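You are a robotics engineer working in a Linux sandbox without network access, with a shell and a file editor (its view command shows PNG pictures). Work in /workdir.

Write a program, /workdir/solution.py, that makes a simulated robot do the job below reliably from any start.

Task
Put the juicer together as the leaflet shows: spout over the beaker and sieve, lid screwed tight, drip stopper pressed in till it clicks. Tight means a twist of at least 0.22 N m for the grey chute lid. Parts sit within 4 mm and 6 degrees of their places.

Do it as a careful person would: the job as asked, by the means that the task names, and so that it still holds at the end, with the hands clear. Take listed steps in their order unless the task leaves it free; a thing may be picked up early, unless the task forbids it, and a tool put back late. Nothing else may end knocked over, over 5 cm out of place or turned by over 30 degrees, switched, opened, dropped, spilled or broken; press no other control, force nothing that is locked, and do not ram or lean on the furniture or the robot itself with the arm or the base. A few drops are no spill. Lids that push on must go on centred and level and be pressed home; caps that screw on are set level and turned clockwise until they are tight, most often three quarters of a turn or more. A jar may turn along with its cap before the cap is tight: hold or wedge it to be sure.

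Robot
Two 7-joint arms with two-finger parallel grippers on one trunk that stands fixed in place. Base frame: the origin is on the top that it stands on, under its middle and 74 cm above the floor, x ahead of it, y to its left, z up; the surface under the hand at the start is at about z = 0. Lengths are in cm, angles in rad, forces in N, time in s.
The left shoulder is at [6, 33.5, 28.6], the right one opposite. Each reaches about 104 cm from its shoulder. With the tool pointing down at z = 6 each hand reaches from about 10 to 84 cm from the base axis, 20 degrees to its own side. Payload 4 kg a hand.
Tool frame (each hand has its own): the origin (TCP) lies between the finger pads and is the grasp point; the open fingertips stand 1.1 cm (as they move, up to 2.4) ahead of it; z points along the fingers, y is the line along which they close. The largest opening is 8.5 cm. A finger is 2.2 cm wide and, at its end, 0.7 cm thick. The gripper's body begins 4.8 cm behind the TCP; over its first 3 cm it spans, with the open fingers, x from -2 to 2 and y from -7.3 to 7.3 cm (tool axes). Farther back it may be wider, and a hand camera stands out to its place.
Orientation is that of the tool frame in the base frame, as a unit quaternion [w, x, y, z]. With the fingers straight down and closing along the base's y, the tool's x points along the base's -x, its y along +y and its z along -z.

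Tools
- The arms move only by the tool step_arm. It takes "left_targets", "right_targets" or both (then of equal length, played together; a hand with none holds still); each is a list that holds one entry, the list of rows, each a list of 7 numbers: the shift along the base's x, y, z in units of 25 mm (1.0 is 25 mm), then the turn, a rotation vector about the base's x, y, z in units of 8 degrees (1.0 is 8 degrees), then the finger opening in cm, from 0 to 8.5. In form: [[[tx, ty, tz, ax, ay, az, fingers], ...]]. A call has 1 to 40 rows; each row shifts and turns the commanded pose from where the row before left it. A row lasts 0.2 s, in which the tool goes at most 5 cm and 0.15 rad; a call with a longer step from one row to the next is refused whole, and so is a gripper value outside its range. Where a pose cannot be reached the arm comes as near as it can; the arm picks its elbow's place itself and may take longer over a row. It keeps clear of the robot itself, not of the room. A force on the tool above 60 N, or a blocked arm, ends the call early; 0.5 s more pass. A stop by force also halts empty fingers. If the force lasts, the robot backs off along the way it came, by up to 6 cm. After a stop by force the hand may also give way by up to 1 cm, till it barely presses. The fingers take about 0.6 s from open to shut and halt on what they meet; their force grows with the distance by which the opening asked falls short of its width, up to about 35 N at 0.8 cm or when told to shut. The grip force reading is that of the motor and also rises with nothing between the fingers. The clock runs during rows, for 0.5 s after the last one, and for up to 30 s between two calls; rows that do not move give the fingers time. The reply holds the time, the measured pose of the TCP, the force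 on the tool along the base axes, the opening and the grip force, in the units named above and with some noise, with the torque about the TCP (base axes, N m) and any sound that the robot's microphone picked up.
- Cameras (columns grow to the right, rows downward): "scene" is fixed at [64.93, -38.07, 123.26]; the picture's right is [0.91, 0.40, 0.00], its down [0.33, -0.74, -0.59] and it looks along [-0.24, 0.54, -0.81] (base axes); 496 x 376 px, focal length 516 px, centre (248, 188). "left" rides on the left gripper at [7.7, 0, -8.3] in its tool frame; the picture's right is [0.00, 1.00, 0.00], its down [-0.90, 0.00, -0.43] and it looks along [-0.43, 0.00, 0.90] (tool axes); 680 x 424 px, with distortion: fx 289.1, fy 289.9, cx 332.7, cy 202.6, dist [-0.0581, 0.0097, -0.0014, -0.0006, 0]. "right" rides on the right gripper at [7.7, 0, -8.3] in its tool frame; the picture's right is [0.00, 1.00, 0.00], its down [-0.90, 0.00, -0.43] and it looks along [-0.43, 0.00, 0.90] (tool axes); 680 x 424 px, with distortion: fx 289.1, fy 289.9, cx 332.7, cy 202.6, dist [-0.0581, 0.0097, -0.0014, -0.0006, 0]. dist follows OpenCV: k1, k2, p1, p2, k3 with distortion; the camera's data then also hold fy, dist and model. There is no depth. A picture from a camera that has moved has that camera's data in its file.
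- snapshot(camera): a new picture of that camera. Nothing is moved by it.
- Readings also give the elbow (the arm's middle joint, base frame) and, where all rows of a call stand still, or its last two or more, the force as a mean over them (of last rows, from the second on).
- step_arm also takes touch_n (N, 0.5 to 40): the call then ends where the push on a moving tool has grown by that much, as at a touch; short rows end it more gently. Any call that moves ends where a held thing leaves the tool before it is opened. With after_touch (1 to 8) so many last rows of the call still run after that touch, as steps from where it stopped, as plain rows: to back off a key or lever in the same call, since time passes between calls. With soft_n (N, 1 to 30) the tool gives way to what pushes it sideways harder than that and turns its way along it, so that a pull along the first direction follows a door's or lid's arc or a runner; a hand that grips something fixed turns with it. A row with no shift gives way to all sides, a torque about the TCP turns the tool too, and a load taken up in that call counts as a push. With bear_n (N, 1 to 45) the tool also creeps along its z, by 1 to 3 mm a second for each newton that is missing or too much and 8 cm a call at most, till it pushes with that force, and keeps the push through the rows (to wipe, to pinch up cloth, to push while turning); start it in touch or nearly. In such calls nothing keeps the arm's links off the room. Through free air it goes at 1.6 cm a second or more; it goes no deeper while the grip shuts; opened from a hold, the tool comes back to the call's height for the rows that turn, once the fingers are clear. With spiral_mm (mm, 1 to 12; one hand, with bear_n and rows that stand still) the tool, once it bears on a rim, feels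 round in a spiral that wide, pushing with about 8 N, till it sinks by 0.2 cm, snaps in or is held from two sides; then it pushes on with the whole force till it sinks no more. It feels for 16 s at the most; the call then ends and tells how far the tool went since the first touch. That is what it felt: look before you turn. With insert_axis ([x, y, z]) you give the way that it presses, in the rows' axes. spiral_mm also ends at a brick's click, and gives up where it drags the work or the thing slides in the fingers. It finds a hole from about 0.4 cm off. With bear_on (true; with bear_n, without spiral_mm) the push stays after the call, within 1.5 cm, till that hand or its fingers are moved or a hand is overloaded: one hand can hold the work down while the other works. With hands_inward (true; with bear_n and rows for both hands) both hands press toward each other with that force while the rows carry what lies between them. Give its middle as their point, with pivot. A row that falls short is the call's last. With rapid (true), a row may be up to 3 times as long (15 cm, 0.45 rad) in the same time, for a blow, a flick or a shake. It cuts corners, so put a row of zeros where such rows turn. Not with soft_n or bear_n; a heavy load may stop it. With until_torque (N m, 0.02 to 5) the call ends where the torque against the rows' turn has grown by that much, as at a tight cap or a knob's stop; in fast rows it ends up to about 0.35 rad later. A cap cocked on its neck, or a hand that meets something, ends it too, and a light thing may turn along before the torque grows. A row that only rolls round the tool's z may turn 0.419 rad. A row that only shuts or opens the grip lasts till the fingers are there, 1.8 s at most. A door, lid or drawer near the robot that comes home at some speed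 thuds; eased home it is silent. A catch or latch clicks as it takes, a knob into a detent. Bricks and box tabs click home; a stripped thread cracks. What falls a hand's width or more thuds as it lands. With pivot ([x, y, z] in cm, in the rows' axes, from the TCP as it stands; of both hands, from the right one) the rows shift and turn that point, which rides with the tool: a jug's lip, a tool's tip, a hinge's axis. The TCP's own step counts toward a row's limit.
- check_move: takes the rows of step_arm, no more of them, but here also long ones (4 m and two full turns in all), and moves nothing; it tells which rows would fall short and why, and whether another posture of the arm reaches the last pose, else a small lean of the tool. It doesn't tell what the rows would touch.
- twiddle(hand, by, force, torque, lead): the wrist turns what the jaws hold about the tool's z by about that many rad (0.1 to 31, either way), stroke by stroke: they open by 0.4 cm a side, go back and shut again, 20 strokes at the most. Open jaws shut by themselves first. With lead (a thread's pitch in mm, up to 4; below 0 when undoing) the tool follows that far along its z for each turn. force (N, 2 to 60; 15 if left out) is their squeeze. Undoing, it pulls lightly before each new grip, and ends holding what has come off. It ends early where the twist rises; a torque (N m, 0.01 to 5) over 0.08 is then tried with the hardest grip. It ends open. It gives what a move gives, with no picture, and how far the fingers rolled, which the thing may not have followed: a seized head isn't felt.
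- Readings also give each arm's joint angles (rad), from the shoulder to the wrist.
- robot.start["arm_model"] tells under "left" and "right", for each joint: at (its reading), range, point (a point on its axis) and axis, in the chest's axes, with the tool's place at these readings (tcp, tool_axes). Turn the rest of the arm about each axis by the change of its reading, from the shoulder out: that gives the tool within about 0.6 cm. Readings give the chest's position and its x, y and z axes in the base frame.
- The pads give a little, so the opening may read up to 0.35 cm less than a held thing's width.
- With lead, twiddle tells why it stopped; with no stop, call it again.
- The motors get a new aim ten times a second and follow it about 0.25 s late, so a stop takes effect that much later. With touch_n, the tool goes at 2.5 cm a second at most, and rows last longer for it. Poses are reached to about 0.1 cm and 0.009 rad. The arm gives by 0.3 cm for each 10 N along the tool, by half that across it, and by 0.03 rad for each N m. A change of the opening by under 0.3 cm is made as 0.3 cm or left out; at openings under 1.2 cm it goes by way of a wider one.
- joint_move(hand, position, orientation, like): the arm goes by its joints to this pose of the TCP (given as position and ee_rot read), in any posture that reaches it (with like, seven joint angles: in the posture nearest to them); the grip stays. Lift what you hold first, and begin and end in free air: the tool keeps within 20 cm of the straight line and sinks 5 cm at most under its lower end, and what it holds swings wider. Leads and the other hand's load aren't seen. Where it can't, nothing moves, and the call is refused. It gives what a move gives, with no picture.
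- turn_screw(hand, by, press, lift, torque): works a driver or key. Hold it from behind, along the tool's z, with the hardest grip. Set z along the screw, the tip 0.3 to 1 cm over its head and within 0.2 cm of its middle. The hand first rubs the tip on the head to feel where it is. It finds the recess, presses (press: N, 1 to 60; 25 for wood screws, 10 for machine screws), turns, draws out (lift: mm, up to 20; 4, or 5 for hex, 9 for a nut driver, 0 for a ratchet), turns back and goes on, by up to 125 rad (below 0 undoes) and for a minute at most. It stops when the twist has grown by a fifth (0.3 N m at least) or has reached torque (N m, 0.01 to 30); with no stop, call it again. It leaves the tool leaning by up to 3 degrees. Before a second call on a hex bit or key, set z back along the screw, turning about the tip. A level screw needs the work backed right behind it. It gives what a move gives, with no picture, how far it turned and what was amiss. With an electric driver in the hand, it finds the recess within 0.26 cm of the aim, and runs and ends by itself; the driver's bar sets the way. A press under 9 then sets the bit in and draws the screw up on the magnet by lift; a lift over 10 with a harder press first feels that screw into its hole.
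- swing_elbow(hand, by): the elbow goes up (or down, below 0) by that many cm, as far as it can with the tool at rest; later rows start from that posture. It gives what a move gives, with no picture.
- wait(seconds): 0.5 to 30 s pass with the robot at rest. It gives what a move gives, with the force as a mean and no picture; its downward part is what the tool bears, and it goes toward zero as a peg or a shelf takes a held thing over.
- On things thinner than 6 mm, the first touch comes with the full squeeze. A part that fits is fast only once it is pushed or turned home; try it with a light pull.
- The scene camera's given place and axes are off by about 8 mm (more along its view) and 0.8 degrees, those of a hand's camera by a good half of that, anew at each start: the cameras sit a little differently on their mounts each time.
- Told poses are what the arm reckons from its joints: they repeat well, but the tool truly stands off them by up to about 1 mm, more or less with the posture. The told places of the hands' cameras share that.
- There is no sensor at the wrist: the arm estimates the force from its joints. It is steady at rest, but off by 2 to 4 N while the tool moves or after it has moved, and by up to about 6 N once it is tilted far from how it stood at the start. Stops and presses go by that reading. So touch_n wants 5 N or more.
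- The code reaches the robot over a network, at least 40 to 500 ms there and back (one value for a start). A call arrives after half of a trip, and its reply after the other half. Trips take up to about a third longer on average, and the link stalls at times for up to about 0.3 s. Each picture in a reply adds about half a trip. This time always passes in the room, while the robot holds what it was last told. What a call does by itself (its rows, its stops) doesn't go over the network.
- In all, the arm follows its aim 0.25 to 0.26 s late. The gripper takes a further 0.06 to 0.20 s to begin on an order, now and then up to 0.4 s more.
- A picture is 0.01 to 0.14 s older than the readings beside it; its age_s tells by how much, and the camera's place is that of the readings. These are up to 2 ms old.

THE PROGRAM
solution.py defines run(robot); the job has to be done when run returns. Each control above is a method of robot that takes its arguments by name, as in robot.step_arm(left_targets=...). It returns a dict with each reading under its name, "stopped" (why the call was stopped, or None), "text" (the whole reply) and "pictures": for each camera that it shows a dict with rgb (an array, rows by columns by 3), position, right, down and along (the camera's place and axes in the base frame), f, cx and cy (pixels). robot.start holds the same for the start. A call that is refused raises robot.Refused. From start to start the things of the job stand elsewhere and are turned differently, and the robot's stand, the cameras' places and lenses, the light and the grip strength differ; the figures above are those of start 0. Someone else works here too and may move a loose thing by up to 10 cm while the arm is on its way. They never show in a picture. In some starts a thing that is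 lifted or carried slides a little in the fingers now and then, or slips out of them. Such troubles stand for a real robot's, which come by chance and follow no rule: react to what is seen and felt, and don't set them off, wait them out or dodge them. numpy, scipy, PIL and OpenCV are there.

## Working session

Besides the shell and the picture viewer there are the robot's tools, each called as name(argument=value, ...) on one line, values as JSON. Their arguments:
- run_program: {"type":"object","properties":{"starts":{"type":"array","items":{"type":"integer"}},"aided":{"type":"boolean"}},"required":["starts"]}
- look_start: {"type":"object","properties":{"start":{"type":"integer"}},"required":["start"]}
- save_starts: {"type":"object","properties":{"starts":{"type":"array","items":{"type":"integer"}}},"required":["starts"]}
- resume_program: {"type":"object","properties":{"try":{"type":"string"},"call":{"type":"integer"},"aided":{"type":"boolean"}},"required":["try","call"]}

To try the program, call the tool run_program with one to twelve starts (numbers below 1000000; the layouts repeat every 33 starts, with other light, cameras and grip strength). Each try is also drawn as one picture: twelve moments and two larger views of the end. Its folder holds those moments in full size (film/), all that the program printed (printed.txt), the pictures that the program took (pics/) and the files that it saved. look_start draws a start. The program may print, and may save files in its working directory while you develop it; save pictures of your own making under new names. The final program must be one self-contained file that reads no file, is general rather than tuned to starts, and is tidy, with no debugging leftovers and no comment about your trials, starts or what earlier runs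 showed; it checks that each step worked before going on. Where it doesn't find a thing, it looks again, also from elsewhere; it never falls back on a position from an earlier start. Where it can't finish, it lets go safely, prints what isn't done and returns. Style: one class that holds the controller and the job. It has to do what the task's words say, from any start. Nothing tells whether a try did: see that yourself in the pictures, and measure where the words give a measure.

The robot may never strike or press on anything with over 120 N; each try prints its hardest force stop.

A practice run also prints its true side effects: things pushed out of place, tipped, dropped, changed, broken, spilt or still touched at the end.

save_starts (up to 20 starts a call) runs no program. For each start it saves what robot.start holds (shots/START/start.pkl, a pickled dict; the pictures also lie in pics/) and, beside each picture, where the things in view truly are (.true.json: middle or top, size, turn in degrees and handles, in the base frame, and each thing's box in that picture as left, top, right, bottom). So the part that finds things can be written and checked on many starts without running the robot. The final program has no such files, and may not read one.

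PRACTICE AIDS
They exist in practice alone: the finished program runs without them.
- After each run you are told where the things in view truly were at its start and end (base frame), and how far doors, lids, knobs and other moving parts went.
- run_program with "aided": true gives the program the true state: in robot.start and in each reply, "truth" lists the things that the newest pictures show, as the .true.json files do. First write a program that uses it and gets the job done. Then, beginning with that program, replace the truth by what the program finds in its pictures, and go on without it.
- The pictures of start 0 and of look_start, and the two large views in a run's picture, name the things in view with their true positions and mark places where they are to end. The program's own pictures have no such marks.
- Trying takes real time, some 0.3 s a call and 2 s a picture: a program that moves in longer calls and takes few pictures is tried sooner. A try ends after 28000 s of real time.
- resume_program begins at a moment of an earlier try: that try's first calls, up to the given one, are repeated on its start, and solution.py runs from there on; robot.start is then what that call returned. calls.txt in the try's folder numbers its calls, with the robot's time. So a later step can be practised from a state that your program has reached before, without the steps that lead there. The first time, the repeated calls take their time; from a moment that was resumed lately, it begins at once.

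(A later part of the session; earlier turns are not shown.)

```bash
cd /workdir; awk '/stopper: in place/{f=1} f' runs/026_start131/log.txt | grep -v "\] snap " | sed 's/stopped in row \([0-9]*\) (\(left\|right\) hand): the force on the tool changed by as much as was asked[^[]*/TOUCH /' | cut -c1-300 | head -150
```

```text
>>> stopper: in place
seal plan w 3.6 pen 0.00 take 0.00 [41.15 33.47  3.85] tilt 4 yaw -165 put 11.77 [23.66 35.01 14.98] tilt 4 yaw -165
  [130] 284s l  [42.04, 33.69, 14.81] yaw -164.9 tilt 4.1 F [0.5, -1.6, 0.9] g 5.21 0.0 j -0.4 0.4 -0.4 2.0 0.2 0.9 -0.4 el 6  
   fit seal moved [-0.    0.04 -0.03] [41.06 33.49  0.87] tilt 0 yaw -165 [0.87]
  [132] 286s l  [41.19, 33.49, 5.55] yaw -164.9 tilt 3.9 F [1.0, -1.4, 2.1] g 5.21 0.1 j -0.2 0.6 -0.3 2.1 0.3 0.6 -0.5 el 6  
   fit seal moved [-0.01 -0.02 -0.01] [41.05 33.47  0.89] tilt 0 yaw -165 [0.84 0.84]
  [134] 288s l {'touch_n': 8} [41.1, 33.51, 3.78] yaw -164.9 tilt 4.1 F [0.6, -0.7, 1.2] g 5.21 0.0 j -0.2 0.6 -0.3 2.1 0.3 0.5 -0.5 el 6  
  [135] 290s l  [41.15, 33.52, 3.87] yaw -164.9 tilt 3.9 F [0.2, 0.2, 3.1] g 3.28 2.8 j -0.2 0.6 -0.3 2.1 0.3 0.5 -0.5 el 6  
  [136] 291s l  [41.13, 33.55, 6.82] yaw -164.9 tilt 4.0 F [-0.1, -1.6, -0.2] g 3.28 2.5 j -0.3 0.6 -0.4 2.1 0.3 0.6 -0.5 el 6  
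  [137] 294s l  [23.61, 35.0, 19.41] yaw -164.9 tilt 4.1 F [0.8, -0.2, 1.9] g 3.28 2.5 j -0.6 -0.1 -0.4 2.4 -0.1 0.9 -0.0 el -2  
  [138] 296s l {'touch_n': 7} [23.73, 34.96, 17.26] yaw -164.5 tilt 3.8 F [0.4, -2.5, 1.3] g 3.19 0.0 j -0.5 -0.0 -0.4 2.4 -0.0 0.8 -0.1 el -1  stopped in row 7 (left hand): the held thing left the tool; the commanded pose is now the measured one
>>> seal: it slipped out of the fingers
  [139] 298s l  [23.72, 34.95, 17.26] yaw -164.5 tilt 3.7 F [0.6, -2.1, 1.2] g 3.99 0.2 j -0.5 -0.0 -0.4 2.4 -0.0 0.8 -0.1 el -1  
  [140] 299s l  [23.72, 34.99, 25.3] yaw -164.5 tilt 3.5 F [-0.7, -1.3, 1.7] g 3.99 0.1 j -0.6 -0.2 -0.3 2.2 -0.1 1.2 -0.0 el -4  
  [141] 303s l  [21.41, 39.65, 30.85] yaw -65.4 tilt 0.5 F [2.4, -0.7, 0.8] g 8.48 0.1 j -1.0 -0.4 -0.4 2.1 -0.1 1.4 -1.3 el -9  
  [143] 308s l  [28.31, 37.2, 30.79] yaw -155.0 tilt 0.2 F [0.1, -2.5, 1.5] g 8.48 0.0 j -0.6 -0.2 -0.3 2.0 -0.1 1.3 -0.1 el -3  
  [145] 312s l  [25.81, 30.28, 30.96] yaw 114.7 tilt 0.1 F [1.2, -1.6, 0.5] g 8.48 0.0 j -0.2 -0.3 -0.3 2.1 -0.1 1.3 1.1 el -4  
   guesses seal 2s 0.03 [27. 29.  3.] t89 | 0.03 [25.9 28.6  1.5] t0 | 0.02 [25.9 29.8  2.2] t86 | 0.02 [25.9 28.7  1.2] t178 TRUE@146 [23.7, 34.8, 13.3] yaw 87.0 tilt 21 z [11.8, 14.8]
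   guesses seal 1s 0.80 [23.8 34.8 13.3] t22 | 0.59 [23.8 34.7 13.1] t9 TRUE@146 [23.7, 34.8, 13.3] yaw 87.0 tilt 21 z [11.8, 14.8]
  [147] check_move every row is in reach
seal plan w 3.6 pen 0.06 take 2.90 [24.06 34.43 15.5 ] tilt 3 yaw 121 put 0.08 [40.77 33.15  3.78] tilt 20 yaw -135
  [148] 321s l  [24.52, 34.3, 26.47] yaw 120.8 tilt 2.8 F [0.4, -1.1, 0.9] g 5.17 0.0 j -0.3 -0.2 -0.2 2.2 -0.0 1.2 1.2 el -2  
   fit seal moved [ 0.01  0.05 -0.1 ] [23.64 35.   12.61] tilt 21 yaw 121 [0.87]
  [150] 323s l  [24.03, 34.4, 17.69] yaw 120.4 tilt 1.8 F [-0.5, -1.3, 1.3] g 5.17 0.1 j -0.3 -0.1 -0.2 2.4 0.0 0.8 1.1 el -1  
   fit seal moved [-0.07  0.05  0.07] [23.58 35.04 12.67] tilt 25 yaw 120 [0.8  0.84]
  [152] 326s l {'touch_n': 8} [24.12, 34.39, 15.47] yaw 121.0 tilt 4.8 F [-0.3, -2.1, 0.8] g 5.17 0.1 j -0.2 0.0 -0.3 2.4 0.1 0.7 0.9 el 0  
  [153] 328s l  [24.08, 34.39, 15.45] yaw 121.0 tilt 4.8 F [-0.3, -2.2, 1.1] g 3.59 16.5 j -0.2 0.0 -0.3 2.4 0.1 0.7 0.9 el 0  
  [154] 329s l  [24.07, 34.44, 18.5] yaw 121.0 tilt 4.8 F [0.0, -1.3, -1.3] g 3.59 16.8 j -0.2 -0.1 -0.2 2.4 0.1 0.9 1.0 el -1  
  [155] 334s l  [40.83, 33.14, 6.78] yaw -134.7 tilt 20.1 F [1.1, -1.1, 0.6] g 3.59 16.7 j 0.6 0.5 0.4 2.4 0.7 0.1 -1.7 el -6  
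   grip seal [-0.03  0.02 -0.06] [-0.  -0.4 -0. ]  above -8.12 true [-0.35 -0.03 -0.15] tilt 0 err [ 0.   -0.01 -0.09] MOVED
  [157] 336s l {'touch_n': 6} [40.82, 33.29, 6.58] yaw -134.7 tilt 20.1 F [-0.4, -1.7, -2.5] g 3.59 16.9 j 0.6 0.5 0.4 2.4 0.7 0.1 -1.7 el -6  TOUCH 
  [158] 337s l  [40.83, 33.12, 6.61] yaw -134.7 tilt 20.1 F [1.7, -2.3, 1.3] g 4.41 0.0 j 0.6 0.5 0.4 2.4 0.7 0.1 -1.7 el -6  
  [159] 339s l  [40.78, 33.06, 13.66] yaw -134.7 tilt 20.1 F [1.0, -3.2, 0.3] g 4.41 0.1 j 0.5 0.3 0.2 2.3 0.6 0.5 -1.5 el -2  
seal plan w 3.6 pen 0.00 take 0.00 [41.15 33.47  3.85] tilt 4 yaw -165 put 11.77 [23.66 35.01 14.98] tilt 4 yaw -165
  [160] 342s l  [41.91, 33.76, 14.74] yaw -165.1 tilt 3.8 F [0.0, -3.6, 1.0] g 5.21 0.0 j -0.3 0.4 -0.4 2.0 0.2 0.9 -0.4 el 5  
   fit seal moved [0.13 0.42 0.01] [41.2  33.87  0.91] tilt 0 yaw -165 [0.48]
  [162] 344s l  [41.33, 33.9, 5.64] yaw -165.1 tilt 4.1 F [-0.6, -1.5, 1.1] g 5.21 0.0 j -0.2 0.6 -0.3 2.1 0.3 0.6 -0.5 el 5  
   fit seal moved [-0.03  0.01  0.04] [41.17 33.88  0.95] tilt 0 yaw -165 [0.45 0.31]
>>> seal: it is no longer where it was
  [164] 346s l  [41.37, 33.91, 5.64] yaw -165.1 tilt 4.0 F [-0.2, -2.0, 1.6] g 6.01 0.1 j -0.2 0.6 -0.3 2.1 0.3 0.6 -0.5 el 5  
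  [165] 348s l  [41.38, 33.88, 13.67] yaw -165.1 tilt 4.1 F [0.5, -1.3, 0.4] g 6.01 0.0 j -0.3 0.4 -0.4 2.0 0.2 0.8 -0.4 el 5  
  [166] 351s l  [39.39, 38.77, 19.64] yaw -69.5 tilt 0.2 F [-0.3, -1.1, 1.8] g 8.53 0.2 j -0.2 0.2 -0.0 2.0 -0.0 0.9 -1.7 el 0  
  [168] 356s l  [46.1, 35.8, 19.67] yaw -159.1 tilt 0.2 F [0.9, -1.0, 1.9] g 8.53 0.0 j -0.3 0.4 -0.3 1.8 0.1 1.0 -0.4 el 4  
  [170] 360s l  [43.01, 28.9, 19.67] yaw 110.8 tilt 0.1 F [-0.6, -0.8, 1.5] g 8.53 0.0 j -0.5 0.4 -0.7 1.9 0.3 1.0 0.8 el 8  
   guesses seal 1s 0.44 [41.3 33.9  2.1] t0 | 0.40 [41.4 33.9  2.3] t93 | 0.32 [41.3 33.9  2.2] t178 | 0.19 [41.7 32.1  2.3] t90 TRUE@171 [41.4, 33.9, 3.5] yaw -168.0 tilt 16 z [2.2, 4.8]
  [172] 365s l  [35.94, 61.1, 32.88] yaw 134.8 tilt 10.2 F [-0.8, -1.0, 1.4] g 8.53 0.1 j -1.3 0.3 -0.6 1.5 0.0 1.4 1.5 el 6  
  [174] 370s l  [35.97, 31.03, 32.86] yaw 135.0 tilt 9.9 F [0.3, -2.0, 1.5] g 8.53 0.0 j -1.0 -0.1 -0.8 1.9 -0.3 1.3 1.1 el -5  
  [176] 374s l  [35.89, 1.0, 32.89] yaw 135.0 tilt 10.3 F [1.4, -1.7, 0.8] g 8.53 0.0 j 0.0 0.3 -1.1 1.6 0.4 1.2 -0.4 el 10  
   guesses seal 1s 0.54 [41.5 34.2  1.9] t0 | 0.52 [41.6 34.   2.7] t90 | 0.48 [41.3 33.9  3.3] t93 | 0.38 [41.5 34.2  1.9] t179 TRUE@177 [41.4, 33.9, 3.5] yaw -168.0 tilt 16 z [2.2, 4.8]
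seal plan w 3.6 pen 0.00 take 0.00 [41.55 34.24  4.13] tilt 4 yaw -165 put 11.77 [23.66 35.01 14.98] tilt 4 yaw -165
  [178] 380s l  [42.31, 34.47, 15.1] yaw -164.9 tilt 4.4 F [0.7, -2.6, 1.6] g 5.21 0.0 j -0.5 0.5 -0.6 1.9 0.3 0.9 -0.5 el 9  
   fit seal moved [-0.21 -0.35 -0.06] [41.25 33.87  1.17] tilt 0 yaw -165 [0.52]
  [180] 382s l  [41.49, 33.85, 5.87] yaw -165.1 tilt 4.0 F [0.4, -1.6, 1.0] g 5.21 0.0 j -0.4 0.6 -0.5 2.1 0.5 0.6 -0.7 el 10  
   fit seal moved [-0.01 -0.   -0.  ] [41.24 33.87  1.17] tilt 0 yaw -165 [0.51 0.33]
>>> seal: it is no longer where it was
  [182] 384s l  [41.49, 33.87, 5.88] yaw -164.9 tilt 3.7 F [0.4, -1.6, 0.9] g 6.01 0.0 j -0.4 0.6 -0.5 2.1 0.5 0.6 -0.7 el 10  
  [183] 386s l  [41.43, 33.89, 13.92] yaw -164.9 tilt 3.7 F [1.4, -2.2, 1.2] g 6.01 0.0 j -0.5 0.5 -0.6 2.0 0.3 0.9 -0.6 el 9  
  [184] 389s l  [39.44, 38.76, 19.62] yaw -69.5 tilt 0.1 F [0.2, -1.5, 1.3] g 8.53 0.1 j -0.4 0.2 -0.3 2.0 0.1 0.9 -1.8 el 2  
  [186] 394s l  [46.18, 35.71, 19.74] yaw -159.4 tilt 0.1 F [0.3, -2.0, 1.2] g 8.53 0.1 j -0.5 0.4 -0.6 1.8 0.3 1.0 -0.6 el 8  
  [188] 398s l  [43.0, 29.06, 19.77] yaw 110.4 tilt 0.3 F [0.1, -1.0, -0.3] g 8.53 0.0 j -0.7 0.5 -1.1 1.9 0.5 1.1 0.6 el 14  
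   guesses seal 1s 0.43 [41.3 33.9  2.1] t0 | 0.39 [41.5 34.   2.4] t91 | 0.31 [41.3 34.   2. ] t177 | 0.19 [41.6 32.2  2.7] t91 TRUE@189 [41.4, 33.9, 3.5] yaw -168.0 tilt 16 z [2.2, 4.8]
  [190] 404s l  [29.18, 64.96, 33.3] yaw -179.7 tilt 16.1 F [1.1, -2.8, 1.0] g 8.53 0.0 j -2.0 0.2 -1.0 1.7 -0.0 1.2 1.0 el 7  
  [192] 408s l  [29.09, 34.98, 33.29] yaw -179.7 tilt 16.1 F [0.3, -2.3, 1.7] g 8.53 0.0 j -1.6 -0.7 -0.6 2.1 -0.6 1.5 1.1 el -27  
  [194] 411s lswing_elbow {'by': 30} [29.11, 34.96, 33.27] yaw -179.7 tilt 16.0 F [1.6, -2.5, 0.4] g 8.53 0.0 j -0.6 -0.4 -0.2 2.1 -0.2 1.2 0.4 el -8  
  [195] 415s l  [29.05, 5.0, 33.27] yaw 179.8 tilt 16.0 F [-1.0, -1.4, 0.1] g 8.53 0.1 j -0.8 -0.4 -1.4 1.8 -0.2 1.2 -0.6 el -16  
   guesses seal 2s 0.45 [41.6 33.6  3. ] t90 | 0.42 [41.8 33.8  1.8] t0 | 0.40 [41.8 33.   2.4] t0 | 0.30 [41.8 33.8  1.8] t179 TRUE@196 [41.4, 33.9, 3.5] yaw -168.0 tilt 16 z [2.2, 4.8]
  [197] check_move every row is in reach
seal plan w 3.6 pen 0.39 take 0.02 [41.45 35.48  3.94] tilt 40 yaw -86 put 5.51 [41.31 32.55  3.42] tilt 50 yaw -75
  [198] 423s l  [41.19, 40.31, 13.96] yaw -90.5 tilt 37.7 F [0.3, -2.6, 1.6] g 5.21 0.0 j -3.1 -1.2 -1.7 1.8 -1.1 2.0 0.1 el -27  
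>>> seal: the arm fell short
  [199] 425s l  [41.19, 40.3, 13.98] yaw -90.5 tilt 37.7 F [0.5, -2.5, 1.5] g 6.01 0.0 j -3.1 -1.2 -1.7 1.8 -1.1 2.0 0.1 el -27  
  [200] 426s l  [41.2, 40.31, 22.03] yaw -90.6 tilt 37.6 F [1.1, -2.5, 1.4] g 6.01 0.0 j -3.1 -0.9 -1.8 1.7 -0.9 2.0 -0.1 el -23  
  [201] 428s l  [41.17, 40.16, 33.0] yaw -90.6 tilt 37.6 F [1.9, -2.4, 0.5] g 6.01 0.1 j -3.1 -0.6 -1.8 1.5 -0.8 2.1 -0.3 el -18  
  [202] 435s ljoint_move {'position': [41.17, 40.16, 33.0], 'orientation': [0.228, 0.673, 0.666, -0.228], 'like': [-0.6298627471224926, 0, 0, 1.738, 0, 1.974, -0.4132257305444875]} [41.17, 40.12, 33.0] yaw -90.9 tilt 37.6 F [-0.2, -2.6, 2.0] g 6.01 0.1 j -0.8 0.4 -0.2 1.6 -0.5 1.6 -0.9 el 2  
  [203] 438s l  [39.74, 38.53, 19.66] yaw -69.2 tilt 0.3 F [0.4, -1.7, -0.2] g 8.53 0.0 j -0.3 0.2 -0.1 2.0 0.0 0.9 -1.8 el 1  
  [205] 443s l  [46.5, 35.53, 19.69] yaw -160.2 tilt 0.3 F [-0.2, -2.5, 1.0] g 8.53 0.0 j -0.4 0.4 -0.5 1.8 0.2 1.0 -0.5 el 6  
  [207] 447s l  [43.39, 28.7, 19.69] yaw 110.4 tilt 0.1 F [0.1, -1.5, 0.4] g 8.53 0.1 j -0.5 0.4 -0.9 1.9 0.4 1.0 0.7 el 11  
   guesses seal 1s 0.42 [41.4 33.9  2.1] t0 | 0.38 [41.5 34.1  2.6] t92 | 0.38 [41.5 34.   2.4] t90 | 0.19 [41.8 32.2  2.6] t87 TRUE@208 [41.4, 33.9, 3.5] yaw -168.0 tilt 16 z [2.2, 4.8]
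  [209] 454s l  [39.92, 68.9, 32.88] yaw -135.0 tilt 10.1 F [0.1, -2.0, 0.8] g 8.53 0.1 j -1.1 0.3 -0.3 1.4 0.1 1.2 -0.1 el 4  
  [211] 457s l  [40.01, 38.92, 32.85] yaw -135.2 tilt 10.1 F [0.2, -0.9, 0.7] g 8.53 0.0 j -0.6 0.0 -0.5 1.8 0.1 1.2 -0.7 el 0  
  [213] 461s l  [39.93, 8.97, 32.96] yaw -135.1 tilt 10.0 F [0.6, -3.0, 2.1] g 8.53 0.1 j 0.2 0.3 -0.8 1.5 0.4 1.4 -1.8 el 8  
   guesses seal 1s 0.50 [41.4 34.4  3.2] t88 | 0.48 [41.4 34.5  3.1] t92 | 0.48 [41.3 34.3  3.2] t89 | 0.46 [41.3 33.5  1.8] t0 TRUE@214 [41.4, 33.9, 3.5] yaw -168.0 tilt 16 z [2.2, 4.8]
  [215] check_move every row is in reach
seal plan w 3.6 pen 0.39 take 0.02 [41.4  36.2   4.15] tilt 38 yaw -91 put 5.51 [41.31 32.55  3.42] tilt 50 yaw -75
  [216] 469s l  [41.53, 42.97, 12.88] yaw -91.0 tilt 37.8 F [-0.8, -2.8, 1.8] g 5.21 0.1 j -1.1 0.8 -0.7 1.8 -0.1 1.1 -1.0 el 13  
   fit seal moved [-0.22 -0.47  0.12] [41.13 33.29  3.25] tilt 87 yaw -91 [0.16]
>>> seal: it is no longer where it was
  [218] 471s l  [41.53, 43.0, 12.88] yaw -91.0 tilt 37.6 F [0.1, -3.1, 1.0] g 6.01 0.0 j -1.1 0.8 -0.7 1.8 -0.1 1.1 -1.0 el 13  
  [219] 472s l  [41.52, 42.98, 20.89] yaw -91.1 tilt 37.5 F [0.9, -1.3, 1.1] g 6.01 0.0 j -1.1 0.7 -0.7 1.7 -0.2 1.3 -1.0 el 12  
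  [220] 476s l  [39.48, 39.28, 19.74] yaw -68.7 tilt 0.3 F [0.1, -0.9, 1.5] g 8.53 0.0 j -0.6 0.3 -0.5 2.0 0.1 0.9 -1.9 el 4  
  [222] 480s l  [46.18, 36.25, 19.62] yaw -158.3 tilt 0.3 F [-0.4, -0.7, 1.0] g 8.53 0.0 j -0.7 0.5 -0.9 1.8 0.4 1.1 -0.7 el 12  
  [224] 484s l  [43.3, 29.57, 19.78] yaw 111.3 tilt 0.5 F [0.7, -1.1, 1.1] g 8.53 0.0 j -0.8 0.6 -1.3 1.9 0.7 1.2 0.4 el 19  
   guesses seal 1s 0.44 [41.5 34.1  2.5] t91 | 0.33 [41.2 34.1  1.5] t0 | 0.27 [41.1 34.1  1.5] t177 | 0.24 [42.2 32.1  0.4] t0 TRUE@225 [41.4, 33.9, 3.5] yaw -168.0 tilt 16 z [2.2, 4.8]
  [226] 490s lswing_elbow {'by': 30} [43.25, 29.57, 19.74] yaw 111.4 tilt 0.3 F [0.1, -1.8, 0.3] g 8.53 0.1 j -0.0 0.3 -0.1 1.9 0.0 0.9 1.1 el 2  
  [227] 493s l  [35.97, 61.16, 32.94] yaw 134.9 tilt 10.1 F [0.0, -1.3, 2.3] g 8.53 0.1 j -0.8 0.3 0.2 1.5 -0.2 1.4 1.8 el -1  
  [229] 498s l  [35.88, 31.0, 32.92] yaw 135.1 tilt 9.8 F [0.0, -1.8, 1.7] g 8.53 0.1 j -0.3 -0.1 -0.2 1.9 -0.2 1.2 0.9 el -1  
  [231] 501s l  [35.97, 1.01, 32.96] yaw 135.0 tilt 10.2 F [0.4, -2.1, 1.1] g 8.53 0.0 j 0.4 0.2 -0.6 1.6 0.2 1.2 -0.2 el 4  
   guesses seal 1s 0.57 [41.5 34.2  1.9] t0 | 0.54 [41.8 33.9  2.5] t89 | 0.52 [41.9 33.9  2.5] t92 | 0.48 [41.4 33.6  3. ] t92 TRUE@232 [41.4, 33.9, 3.5] yaw -168.0 tilt 16 z [2.2, 4.8]
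seal plan w 3.6 pen 0.00 take 0.00 [41.61 34.27  4.15] tilt 4 yaw -165 put 11.77 [23.66 35.01 14.98] tilt 4 yaw -165
  [233] 508s l  [42.34, 34.52, 15.12] yaw -164.9 tilt 4.1 F [0.9, -1.7, 1.0] g 5.21 0.0 j -0.2 0.4 -0.1 1.9 0.0 0.9 -0.3 el 2  
   fit seal moved [-0.26 -0.4  -0.05] [41.27 33.85  1.19] tilt 0 yaw -165 [0.5]
  [235] 510s l  [41.46, 33.9, 5.8] yaw -165.1 tilt 4.1 F [0.6, -1.5, 2.1] g 5.21 0.0 j -0.1 0.6 -0.1 2.1 0.1 0.6 -0.3 el 2  
   fit seal moved [-0.01  0.02 -0.02] [41.26 33.87  1.17] tilt 0 yaw -165 [0.49 0.36]
>>> seal: it is no longer where it was
  [237] 512s l  [41.49, 33.89, 5.88] yaw -165.1 tilt 3.9 F [0.2, -1.6, 1.9] g 6.01 0.1 j -0.1 0.6 -0.1 2.1 0.1 0.6 -0.3 el 2  
  [238] 513s l  [41.5, 33.91, 13.91] yaw -164.9 tilt 3.8 F [-0.8, -1.7, 1.4] g 6.01 0.1 j -0.2 0.4 -0.2 2.0 0.1 0.8 -0.3 el 2  
  [239] 517s l  [39.47, 38.69, 19.6] yaw -69.4 tilt 0.2 F [0.8, -2.5, 0.7] g 8.53 0.0 j 0.0 0.2 0.2 2.0 -0.1 0.9 -1.7 el -1  
  [241] 521s l  [46.1, 35.77, 19.74] yaw -159.6 tilt 0.4 F [-0.6, -0.9, 1.6] g 8.53 0.0 j -0.1 0.3 -0.1 1.8 0.0 1.0 -0.3 el 1  
  [243] 526s l  [43.14, 28.92, 19.76] yaw 110.6 tilt 0.3 F [-0.5, 0.2, 0.4] g 8.53 0.0 j -0.3 0.3 -0.5 1.9 0.2 1.0 0.9 el 5  
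   guesses seal 1s 0.37 [41.4 33.8  2.2] t91 | 0.36 [41.3 33.9  2. ] t0 | 0.28 [41.3 34.   2. ] t176 | 0.18 [41.9 32.2  2.2] t90 TRUE@244 [41.4, 33.9, 3.5] yaw -168.0 tilt 16 z [2.2, 4.8]
  [245] 532s l  [29.11, 64.99, 33.27] yaw 180.0 tilt 16.3 F [0.2, -2.6, -0.5] g 8.53 0.1 j -1.1 0.1 0.0 1.7 -0.3 1.2 1.2 el 0  
  [247] 535s l  [29.15, 35.03, 33.21] yaw 180.0 tilt 15.9 F [0.8, -1.7, 0.5] g 8.53 0.1 j -0.8 -0.4 -0.4 2.1 -0.3 1.2 0.6 el -12  
  [249] 540s l  [29.02, 4.93, 33.41] yaw 179.9 tilt 15.9 F [-0.3, -1.3, 1.5] g 8.53 0.1 j -0.9 -0.6 -1.2 1.8 -0.5 1.3 -0.3 el -23  
   guesses seal 2s 0.43 [41.6 33.8  3.1] t87 | 0.41 [41.8 33.9  1.7] t0 | 0.30 [41.8 33.8  1.8] t180 | 0.28 [41.6 32.2  2.9] t89 TRUE@250 [41.4, 33.9, 3.5] yaw -168.0 tilt 16 z [2.2, 4.8]
  [251] check_move every row is in reach
seal plan w 3.6 pen 0.39 take 0.02 [41.68 35.59  4.09] tilt 37 yaw -94 put 5.51 [41.31 32.55  3.42] tilt 50 yaw -75
  [252] 545s lswing_elbow {'by': 30} [29.11, 5.01, 33.39] yaw 180.0 tilt 15.7 F [1.3, -1.8, 0.7] g 8.53 0.1 j -0.9 -0.2 -1.7 1.8 0.0 1.2 -0.9 el -9  
  [253] 550s l  [42.19, 41.46, 14.25] yaw -95.2 tilt 36.1 F [-0.2, -1.9, 1.7] g 5.21 0.1 j -3.1 -1.2 -1.7 1.7 -1.1 2.1 0.1 el -26  
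   fit seal moved [-0.07 -0.36 -0.01] [41.46 32.8   3.03] tilt 87 yaw -91 [0.23]
>>> seal: it is no longer where it was
  [255] 552s l  [42.19, 41.41, 14.27] yaw -95.2 tilt 36.1 F [-0.3, -1.9, 1.4] g 6.01 0.1 j -3.1 -1.2 -1.7 1.7 -1.1 2.0 0.1 el -26  
  [256] 554s l  [42.16, 41.41, 22.31] yaw -95.2 tilt 36.0 F [2.4, -1.7, 2.0] g 6.01 0.1 j -3.1 -0.9 -1.7 1.7 -0.9 2.0 -0.0 el -23  
  [257] 555s l  [42.16, 41.42, 22.27] yaw -95.2 tilt 36.1 F [2.6, -1.7, 2.0] g 6.8 0.1 j -3.1 -0.9 -1.7 1.7 -1.0 2.0 -0.0 el -23  
  [258] 557s l  [42.1, 41.28, 29.23] yaw -95.2 tilt 35.7 F [-0.9, -2.5, 0.0] g 6.8 0.2 j -3.1 -0.7 -1.8 1.5 -0.9 2.0 -0.2 el -20  
>>> Not done: seal, wiper, basket, auger, lid, hopper, pusher
END 
  cup TRUE@258 [23.4, 44.9, 5.7] yaw 105.0 tilt 0 z [1.5, 9.9] 
  beaker TRUE@258 [23.6, 25.1, 5.7] yaw 45.0 tilt 0 z [1.5, 9.9] 
  sieve TRUE@258 [23.6, 25.2, 9.6] yaw -15.0 tilt 0 z [8.1, 11.0] 
  bowl TRUE@258 [41.1, 33.6, 4.1] yaw -166.0 tilt 3 z [0.8, 7.3] 
  gate TRUE@258 [33.3, 31.7, 4.5] yaw -166.0 tilt 3 z [2.6, 6.3] 
  stopper TRUE@258 [49.6, 35.6, 4.8] yaw 99.0 tilt 3 z [3.5, 6.0] 
  seal TRUE@258 [41.4, 33.9, 3.5] yaw -168.0 tilt 16 z [2.2, 4.8] 
  wiper TRUE@258 [33.0, 70.5, 3.9] yaw 90.0 tilt 0 z [0.9, 6.9] 
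  basket TRUE@258 [32.5, 0.5, 4.4] yaw 90.0 tilt 0 z [0.9, 7.9] 
  auger TRUE@258 [32.5, 10.5, 3.8] yaw 90.0 tilt 0 z [0.9, 6.7] 
  lid TRUE@258 [20.7, 57.8, 4.9] yaw 90.0 tilt 0 z [0.9, 8.9] 
  hopper TRUE@258 [33.9, 58.3, 3.0] yaw 90.0 tilt 0 z [0.9, 5.1] 
  pusher TRUE@258 [21.5, 69.5, 5.3] yaw 90.0 tilt 0 z [0.9, 9.7]
```

View /workdir/runs/026_start131/film.png

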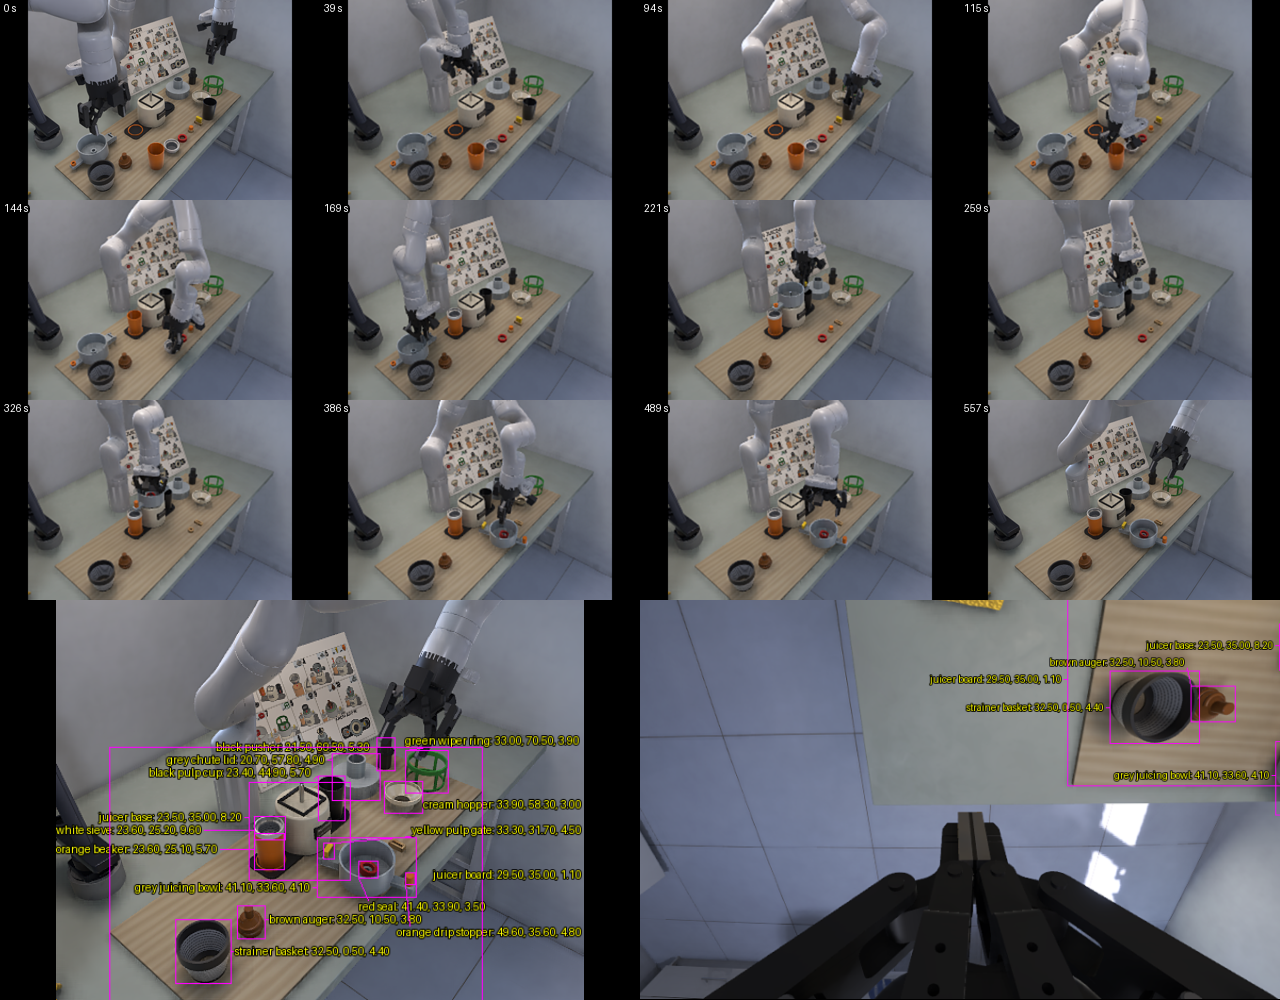

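```bash
cd /workdir; echo "== slip-outs"; grep -H "slipped out" runs/*/log.txt | cut -c1-120; echo "== left the tool"; grep -H "left the tool" runs/*/log.txt | sed 's/stopped in row/ROW/; s/; the commanded.*//' | cut -c6-230 | awk -F: '{c[$1]++; if (c[$1]<=2) print}'; echo "== MOVED"; grep -H "MOVED" runs/0{1[5-9],2}*/log.txt | cut -c6-200 | awk '{k=$1 $3; if (!(k in s)) {s[k]=1; print}}' | head -70
```

```text
== slip-outs
runs/023_start122/log.txt:>>> seal: it slipped out of the fingers
runs/024_start128/log.txt:>>> seal: it slipped out of the fingers
runs/026_start131/log.txt:>>> seal: it slipped out of the fingers
== left the tool
019_start112/log.txt:  [144] 292s l  [23.56, 35.05, 17.48] yaw -164.4 tilt 3.8 F [0.3, 1.0, -1.9] g 2.28 0.0 j4 2.40 j6 0.85 j7 -0.07 ROW 2 (left hand): the held thing left the tool
019_start112/log.txt:  [152] 304s l  [23.57, 34.99, 17.46] yaw -164.9 tilt 4.2 F [1.2, 0.6, -0.7] g 2.28 0.0 j4 2.40 j6 0.86 j7 -0.07 ROW 2 (left hand): the held thing left the tool
020_start114/log.txt:  [175] 364s l  [23.65, 35.11, 17.47] yaw -166.9 tilt 3.1 F [-0.1, -0.3, -1.0] g 2.29 0.1 j4 2.41 j6 0.84 j7 -0.05 ROW 2 (left hand): the held thing left the tool
020_start115/log.txt:  [143] 321s l  [23.78, 34.92, 17.92] yaw -164.9 tilt 3.1 F [-0.3, -1.3, -1.9] g 2.31 0.1 j4 2.40 j6 0.86 j7 -0.09 ROW 3 (left hand): the held thing left the tool
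020_start116/log.txt:  [142] 296s l  [23.53, 35.06, 17.51] yaw -164.1 tilt 3.7 F [1.7, 0.8, 2.1] g 2.27 0.0 j4 2.41 j6 0.85 j7 -0.08 ROW 2 (left hand): the held thing left the tool
020_start117/log.txt:  [159] 331s l  [23.47, 34.94, 17.82] yaw -164.6 tilt 4.3 F [0.2, -0.7, 1.3] g 2.28 0.1 j4 2.40 j6 0.88 j7 -0.13 ROW 3 (left hand): the held thing left the tool
020_start118/log.txt:  [143] 327s l  [23.71, 35.06, 17.5] yaw -164.7 tilt 3.5 F [0.9, -1.6, -0.5] g 2.29 0.0 j4 2.41 j6 0.85 j7 -0.07 ROW 2 (left hand): the held thing left the tool
023_start121/log.txt:  [130] 266s l  [23.65, 34.99, 18.06] yaw -165.1 tilt 3.8 F [1.1, -0.3, 0.5] g 2.28 0.2 j4 2.39 j6 0.88 j7 -0.05  ROW 3 (left hand): the held thing left the tool
023_start122/log.txt:  [227] 474s l  [36.33, 34.25, 5.02] yaw 179.5 tilt 3.9 F [2.2, 0.0, -1.3] g 3.33 0.0 j4 2.24 j6 0.46 j7 -0.21  ROW 2 (left hand): the held thing left the tool
023_start122/log.txt:  [256] 534s l  [23.59, 34.98, 17.37] yaw -164.0 tilt 3.7 F [2.0, 0.0, -1.7] g 2.27 0.0 j4 2.42 j6 0.84 j7 -0.07  ROW 2 (left hand): the held thing left the tool
023_start123/log.txt:  [189] 493s l  [23.57, 34.99, 17.88] yaw -163.4 tilt 3.2 F [1.0, -0.3, -2.0] g 2.28 0.2 j4 2.39 j6 0.88 j7 -0.46  ROW 2 (left hand): the held thing left the tool
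023_start123/log.txt:  [203] 526s l  [23.54, 35.04, 17.11] yaw 115.4 tilt 0.1 F [-0.7, 2.2, -0.5] g 2.28 0.1 j4 2.44 j6 1.26 j7 -0.05  ROW 2 (left hand): the held thing left the tool
024_start125/log.txt:  [224] 528s l  [23.53, 35.05, 17.47] yaw -165.4 tilt 3.7 F [-0.4, 0.6, 0.2] g 2.24 0.0 j4 2.40 j6 0.85 j7 -0.07 el -1  ROW 2 (left hand): the held thing left the tool
024_start128/log.txt:  [147] 267s l  [41.08, 33.53, 3.94] yaw -165.1 tilt 3.9 F [-1.9, 0.1, 0.6] g 3.17 10.1 j4 2.08 j6 0.76 j7 0.64 el -16  ROW 1 (left hand): the held thing left the tool
024_start128/log.txt:  [162] 293s l  [41.06, 33.5, 4.01] yaw -165.2 tilt 3.9 F [-1.7, -1.6, 1.2] g 3.07 9.9 j4 2.09 j6 0.68 j7 0.51 el -13  ROW 1 (left hand): the held thing left the tool
026_start131/log.txt:  [138] 296s l {'touch_n': 7} [23.73, 34.96, 17.26] yaw -164.5 tilt 3.8 F [0.4, -2.5, 1.3] g 3.19 0.0 j -0.5 -0.0 -0.4 2.4 -0.0 0.8 -0.1 el -1  ROW 7 (left hand): the held thing left the tool
026_start132/log.txt:  [153] 289s l  [23.5, 34.98, 16.97] yaw -165.5 tilt 3.5 F [-1.7, -0.8, -1.3] g 2.28 0.2 j -0.4 -0.1 -0.3 2.4 -0.0 0.8 -0.0 el -1  ROW 2 (left hand): the held thing left the tool
026_start134/log.txt:  [149] 288s l  [23.51, 35.11, 17.49] yaw -164.9 tilt 4.6 F [0.5, 1.0, 0.1] g 2.27 0.1 j -0.3 -0.0 -0.2 2.4 -0.0 0.9 -0.1 el -0  ROW 2 (left hand): the held thing left the tool
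== MOVED
019_start112/log.txt:   grip sieve [ 0.09  0.01 -0.27] [ 0.1  3.7 -0. ] SLID above 2.82 true [ 0.11 -0.02 -0.22] tilt 3 err [ 0.03 -0.15  0.09] MOVED
020_start116/log.txt:   grip beaker [-0.01 -0.06 -0.56] [ 0.1 -0.2 -0. ] SLID above 1.86 true [-0.08 -0.06 -0.59] tilt 1 err [ 0.03 -0.06  0.12] MOVED
020_start117/log.txt:   grip bowl [ 0.02 -0.    0.16] [ 0.5  0.1 -1.7]  above 5.27 true [ 0.05 -0.23  0.19] tilt 1 err [-0.01 -0.12  0.17] MOVED
020_start117/log.txt:   grip seal [-0.    0.03 -0.01] [ 0.  -0.1 -0. ]  above 0.42 true [ 0.07 -0.08  0.2 ] tilt 1 err [-0.09 -0.04  0.14] MOVED
020_start117/log.txt:   grip lid [ 0.02 -0.02  0.16] [ 0.  -0.1 -0. ]  above 2.73 true [-0.03 -0.03  0.22] tilt 0 err [-0.05 -0.01  0.23] MOVED
020_start118/log.txt:   grip seal [-0.01  0.08 -0.02] [-0.  -0.1  0. ]  above 0.01 true [ 0.18  0.04 -0.2 ] tilt 0 err [-0.   -0.1  -0.02] MOVED
022_start113/log.txt:   grip stopper [-0.05  0.04 -0.03] [0.1 0.1 0. ]  above 1.79 true [-0.16  0.08  2.37] tilt 0 err [ 0.03 -0.   -0.  ] MOVED
023_start123/log.txt:   grip lid [ 0.05 -0.04  0.2 ] [ 0.1 -0.1  0. ]  above 2.68 true [ 0.02 -0.09  0.28] tilt 0 err [0.13 0.03 0.23] MOVED
024_start125/log.txt:   grip seal [-0.05  0.01  0.01] [ 0.  -0.3 -0. ]  above -8.08 true [ 0.57 -0.04  0.27] tilt 0 err [-0.07 -0.04  0.04] MOVED
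024_start125/log.txt:   grip basket [-0.03  0.06  1.1 ] [0.3 0.2 2.5] SLID above -9.24 true [ 0.05 -0.26  0.45] tilt 14 err [-0.34  0.2  -2.47] MOVED
024_start128/log.txt:   grip cup [-0.02  0.04 -0.47] [-0.3 -0.7  0.1] SLID above 1.85 true [-0.09  0.06 -0.5 ] tilt 1 err [-0.01  0.13  0.09] MOVED
026_start131/log.txt:   grip cup [ 0.09  0.05 -0.35] [-0.1 -0.4  0. ] SLID above 1.69 true [ 0.02  0.02 -0.28] tilt 1 err [0.14 0.07 0.07] MOVED
026_start131/log.txt:   grip bowl [0.01 0.01 0.33] [-0.1  0.6 -3.5] SLID above 0.39 true [ 0.03 -0.01  0.31] tilt 6 err [ 0.07 -0.04  0.07] MOVED
026_start131/log.txt:   grip seal [-0.03  0.02 -0.06] [-0.  -0.4 -0. ]  above -8.12 true [-0.35 -0.03 -0.15] tilt 0 err [ 0.   -0.01 -0.09] MOVED
026_start132/log.txt:   grip bowl [ 0.03 -0.02  0.51] [0.  0.3 0.3] SLID above 4.99 true [ 0.11 -0.14  0.51] tilt 1 err [-0.09 -0.14  0.2 ] MOVED
026_start132/log.txt:   grip seal [ 0.02  0.06 -0.04] [ 0.  -0.4 -0. ]  above 1.98 true [ 0.22 -0.03 -0.2 ] tilt 0 err [-0.15 -0.11  0.1 ] MOVED
026_start134/log.txt:   grip seal [ 0.01 -0.02 -0.03] [ 0.  -0.4 -0. ]  above 1.90 true [ 0.17  0.05 -0.23] tilt 0 err [0.01 0.08 0.04] MOVED
```

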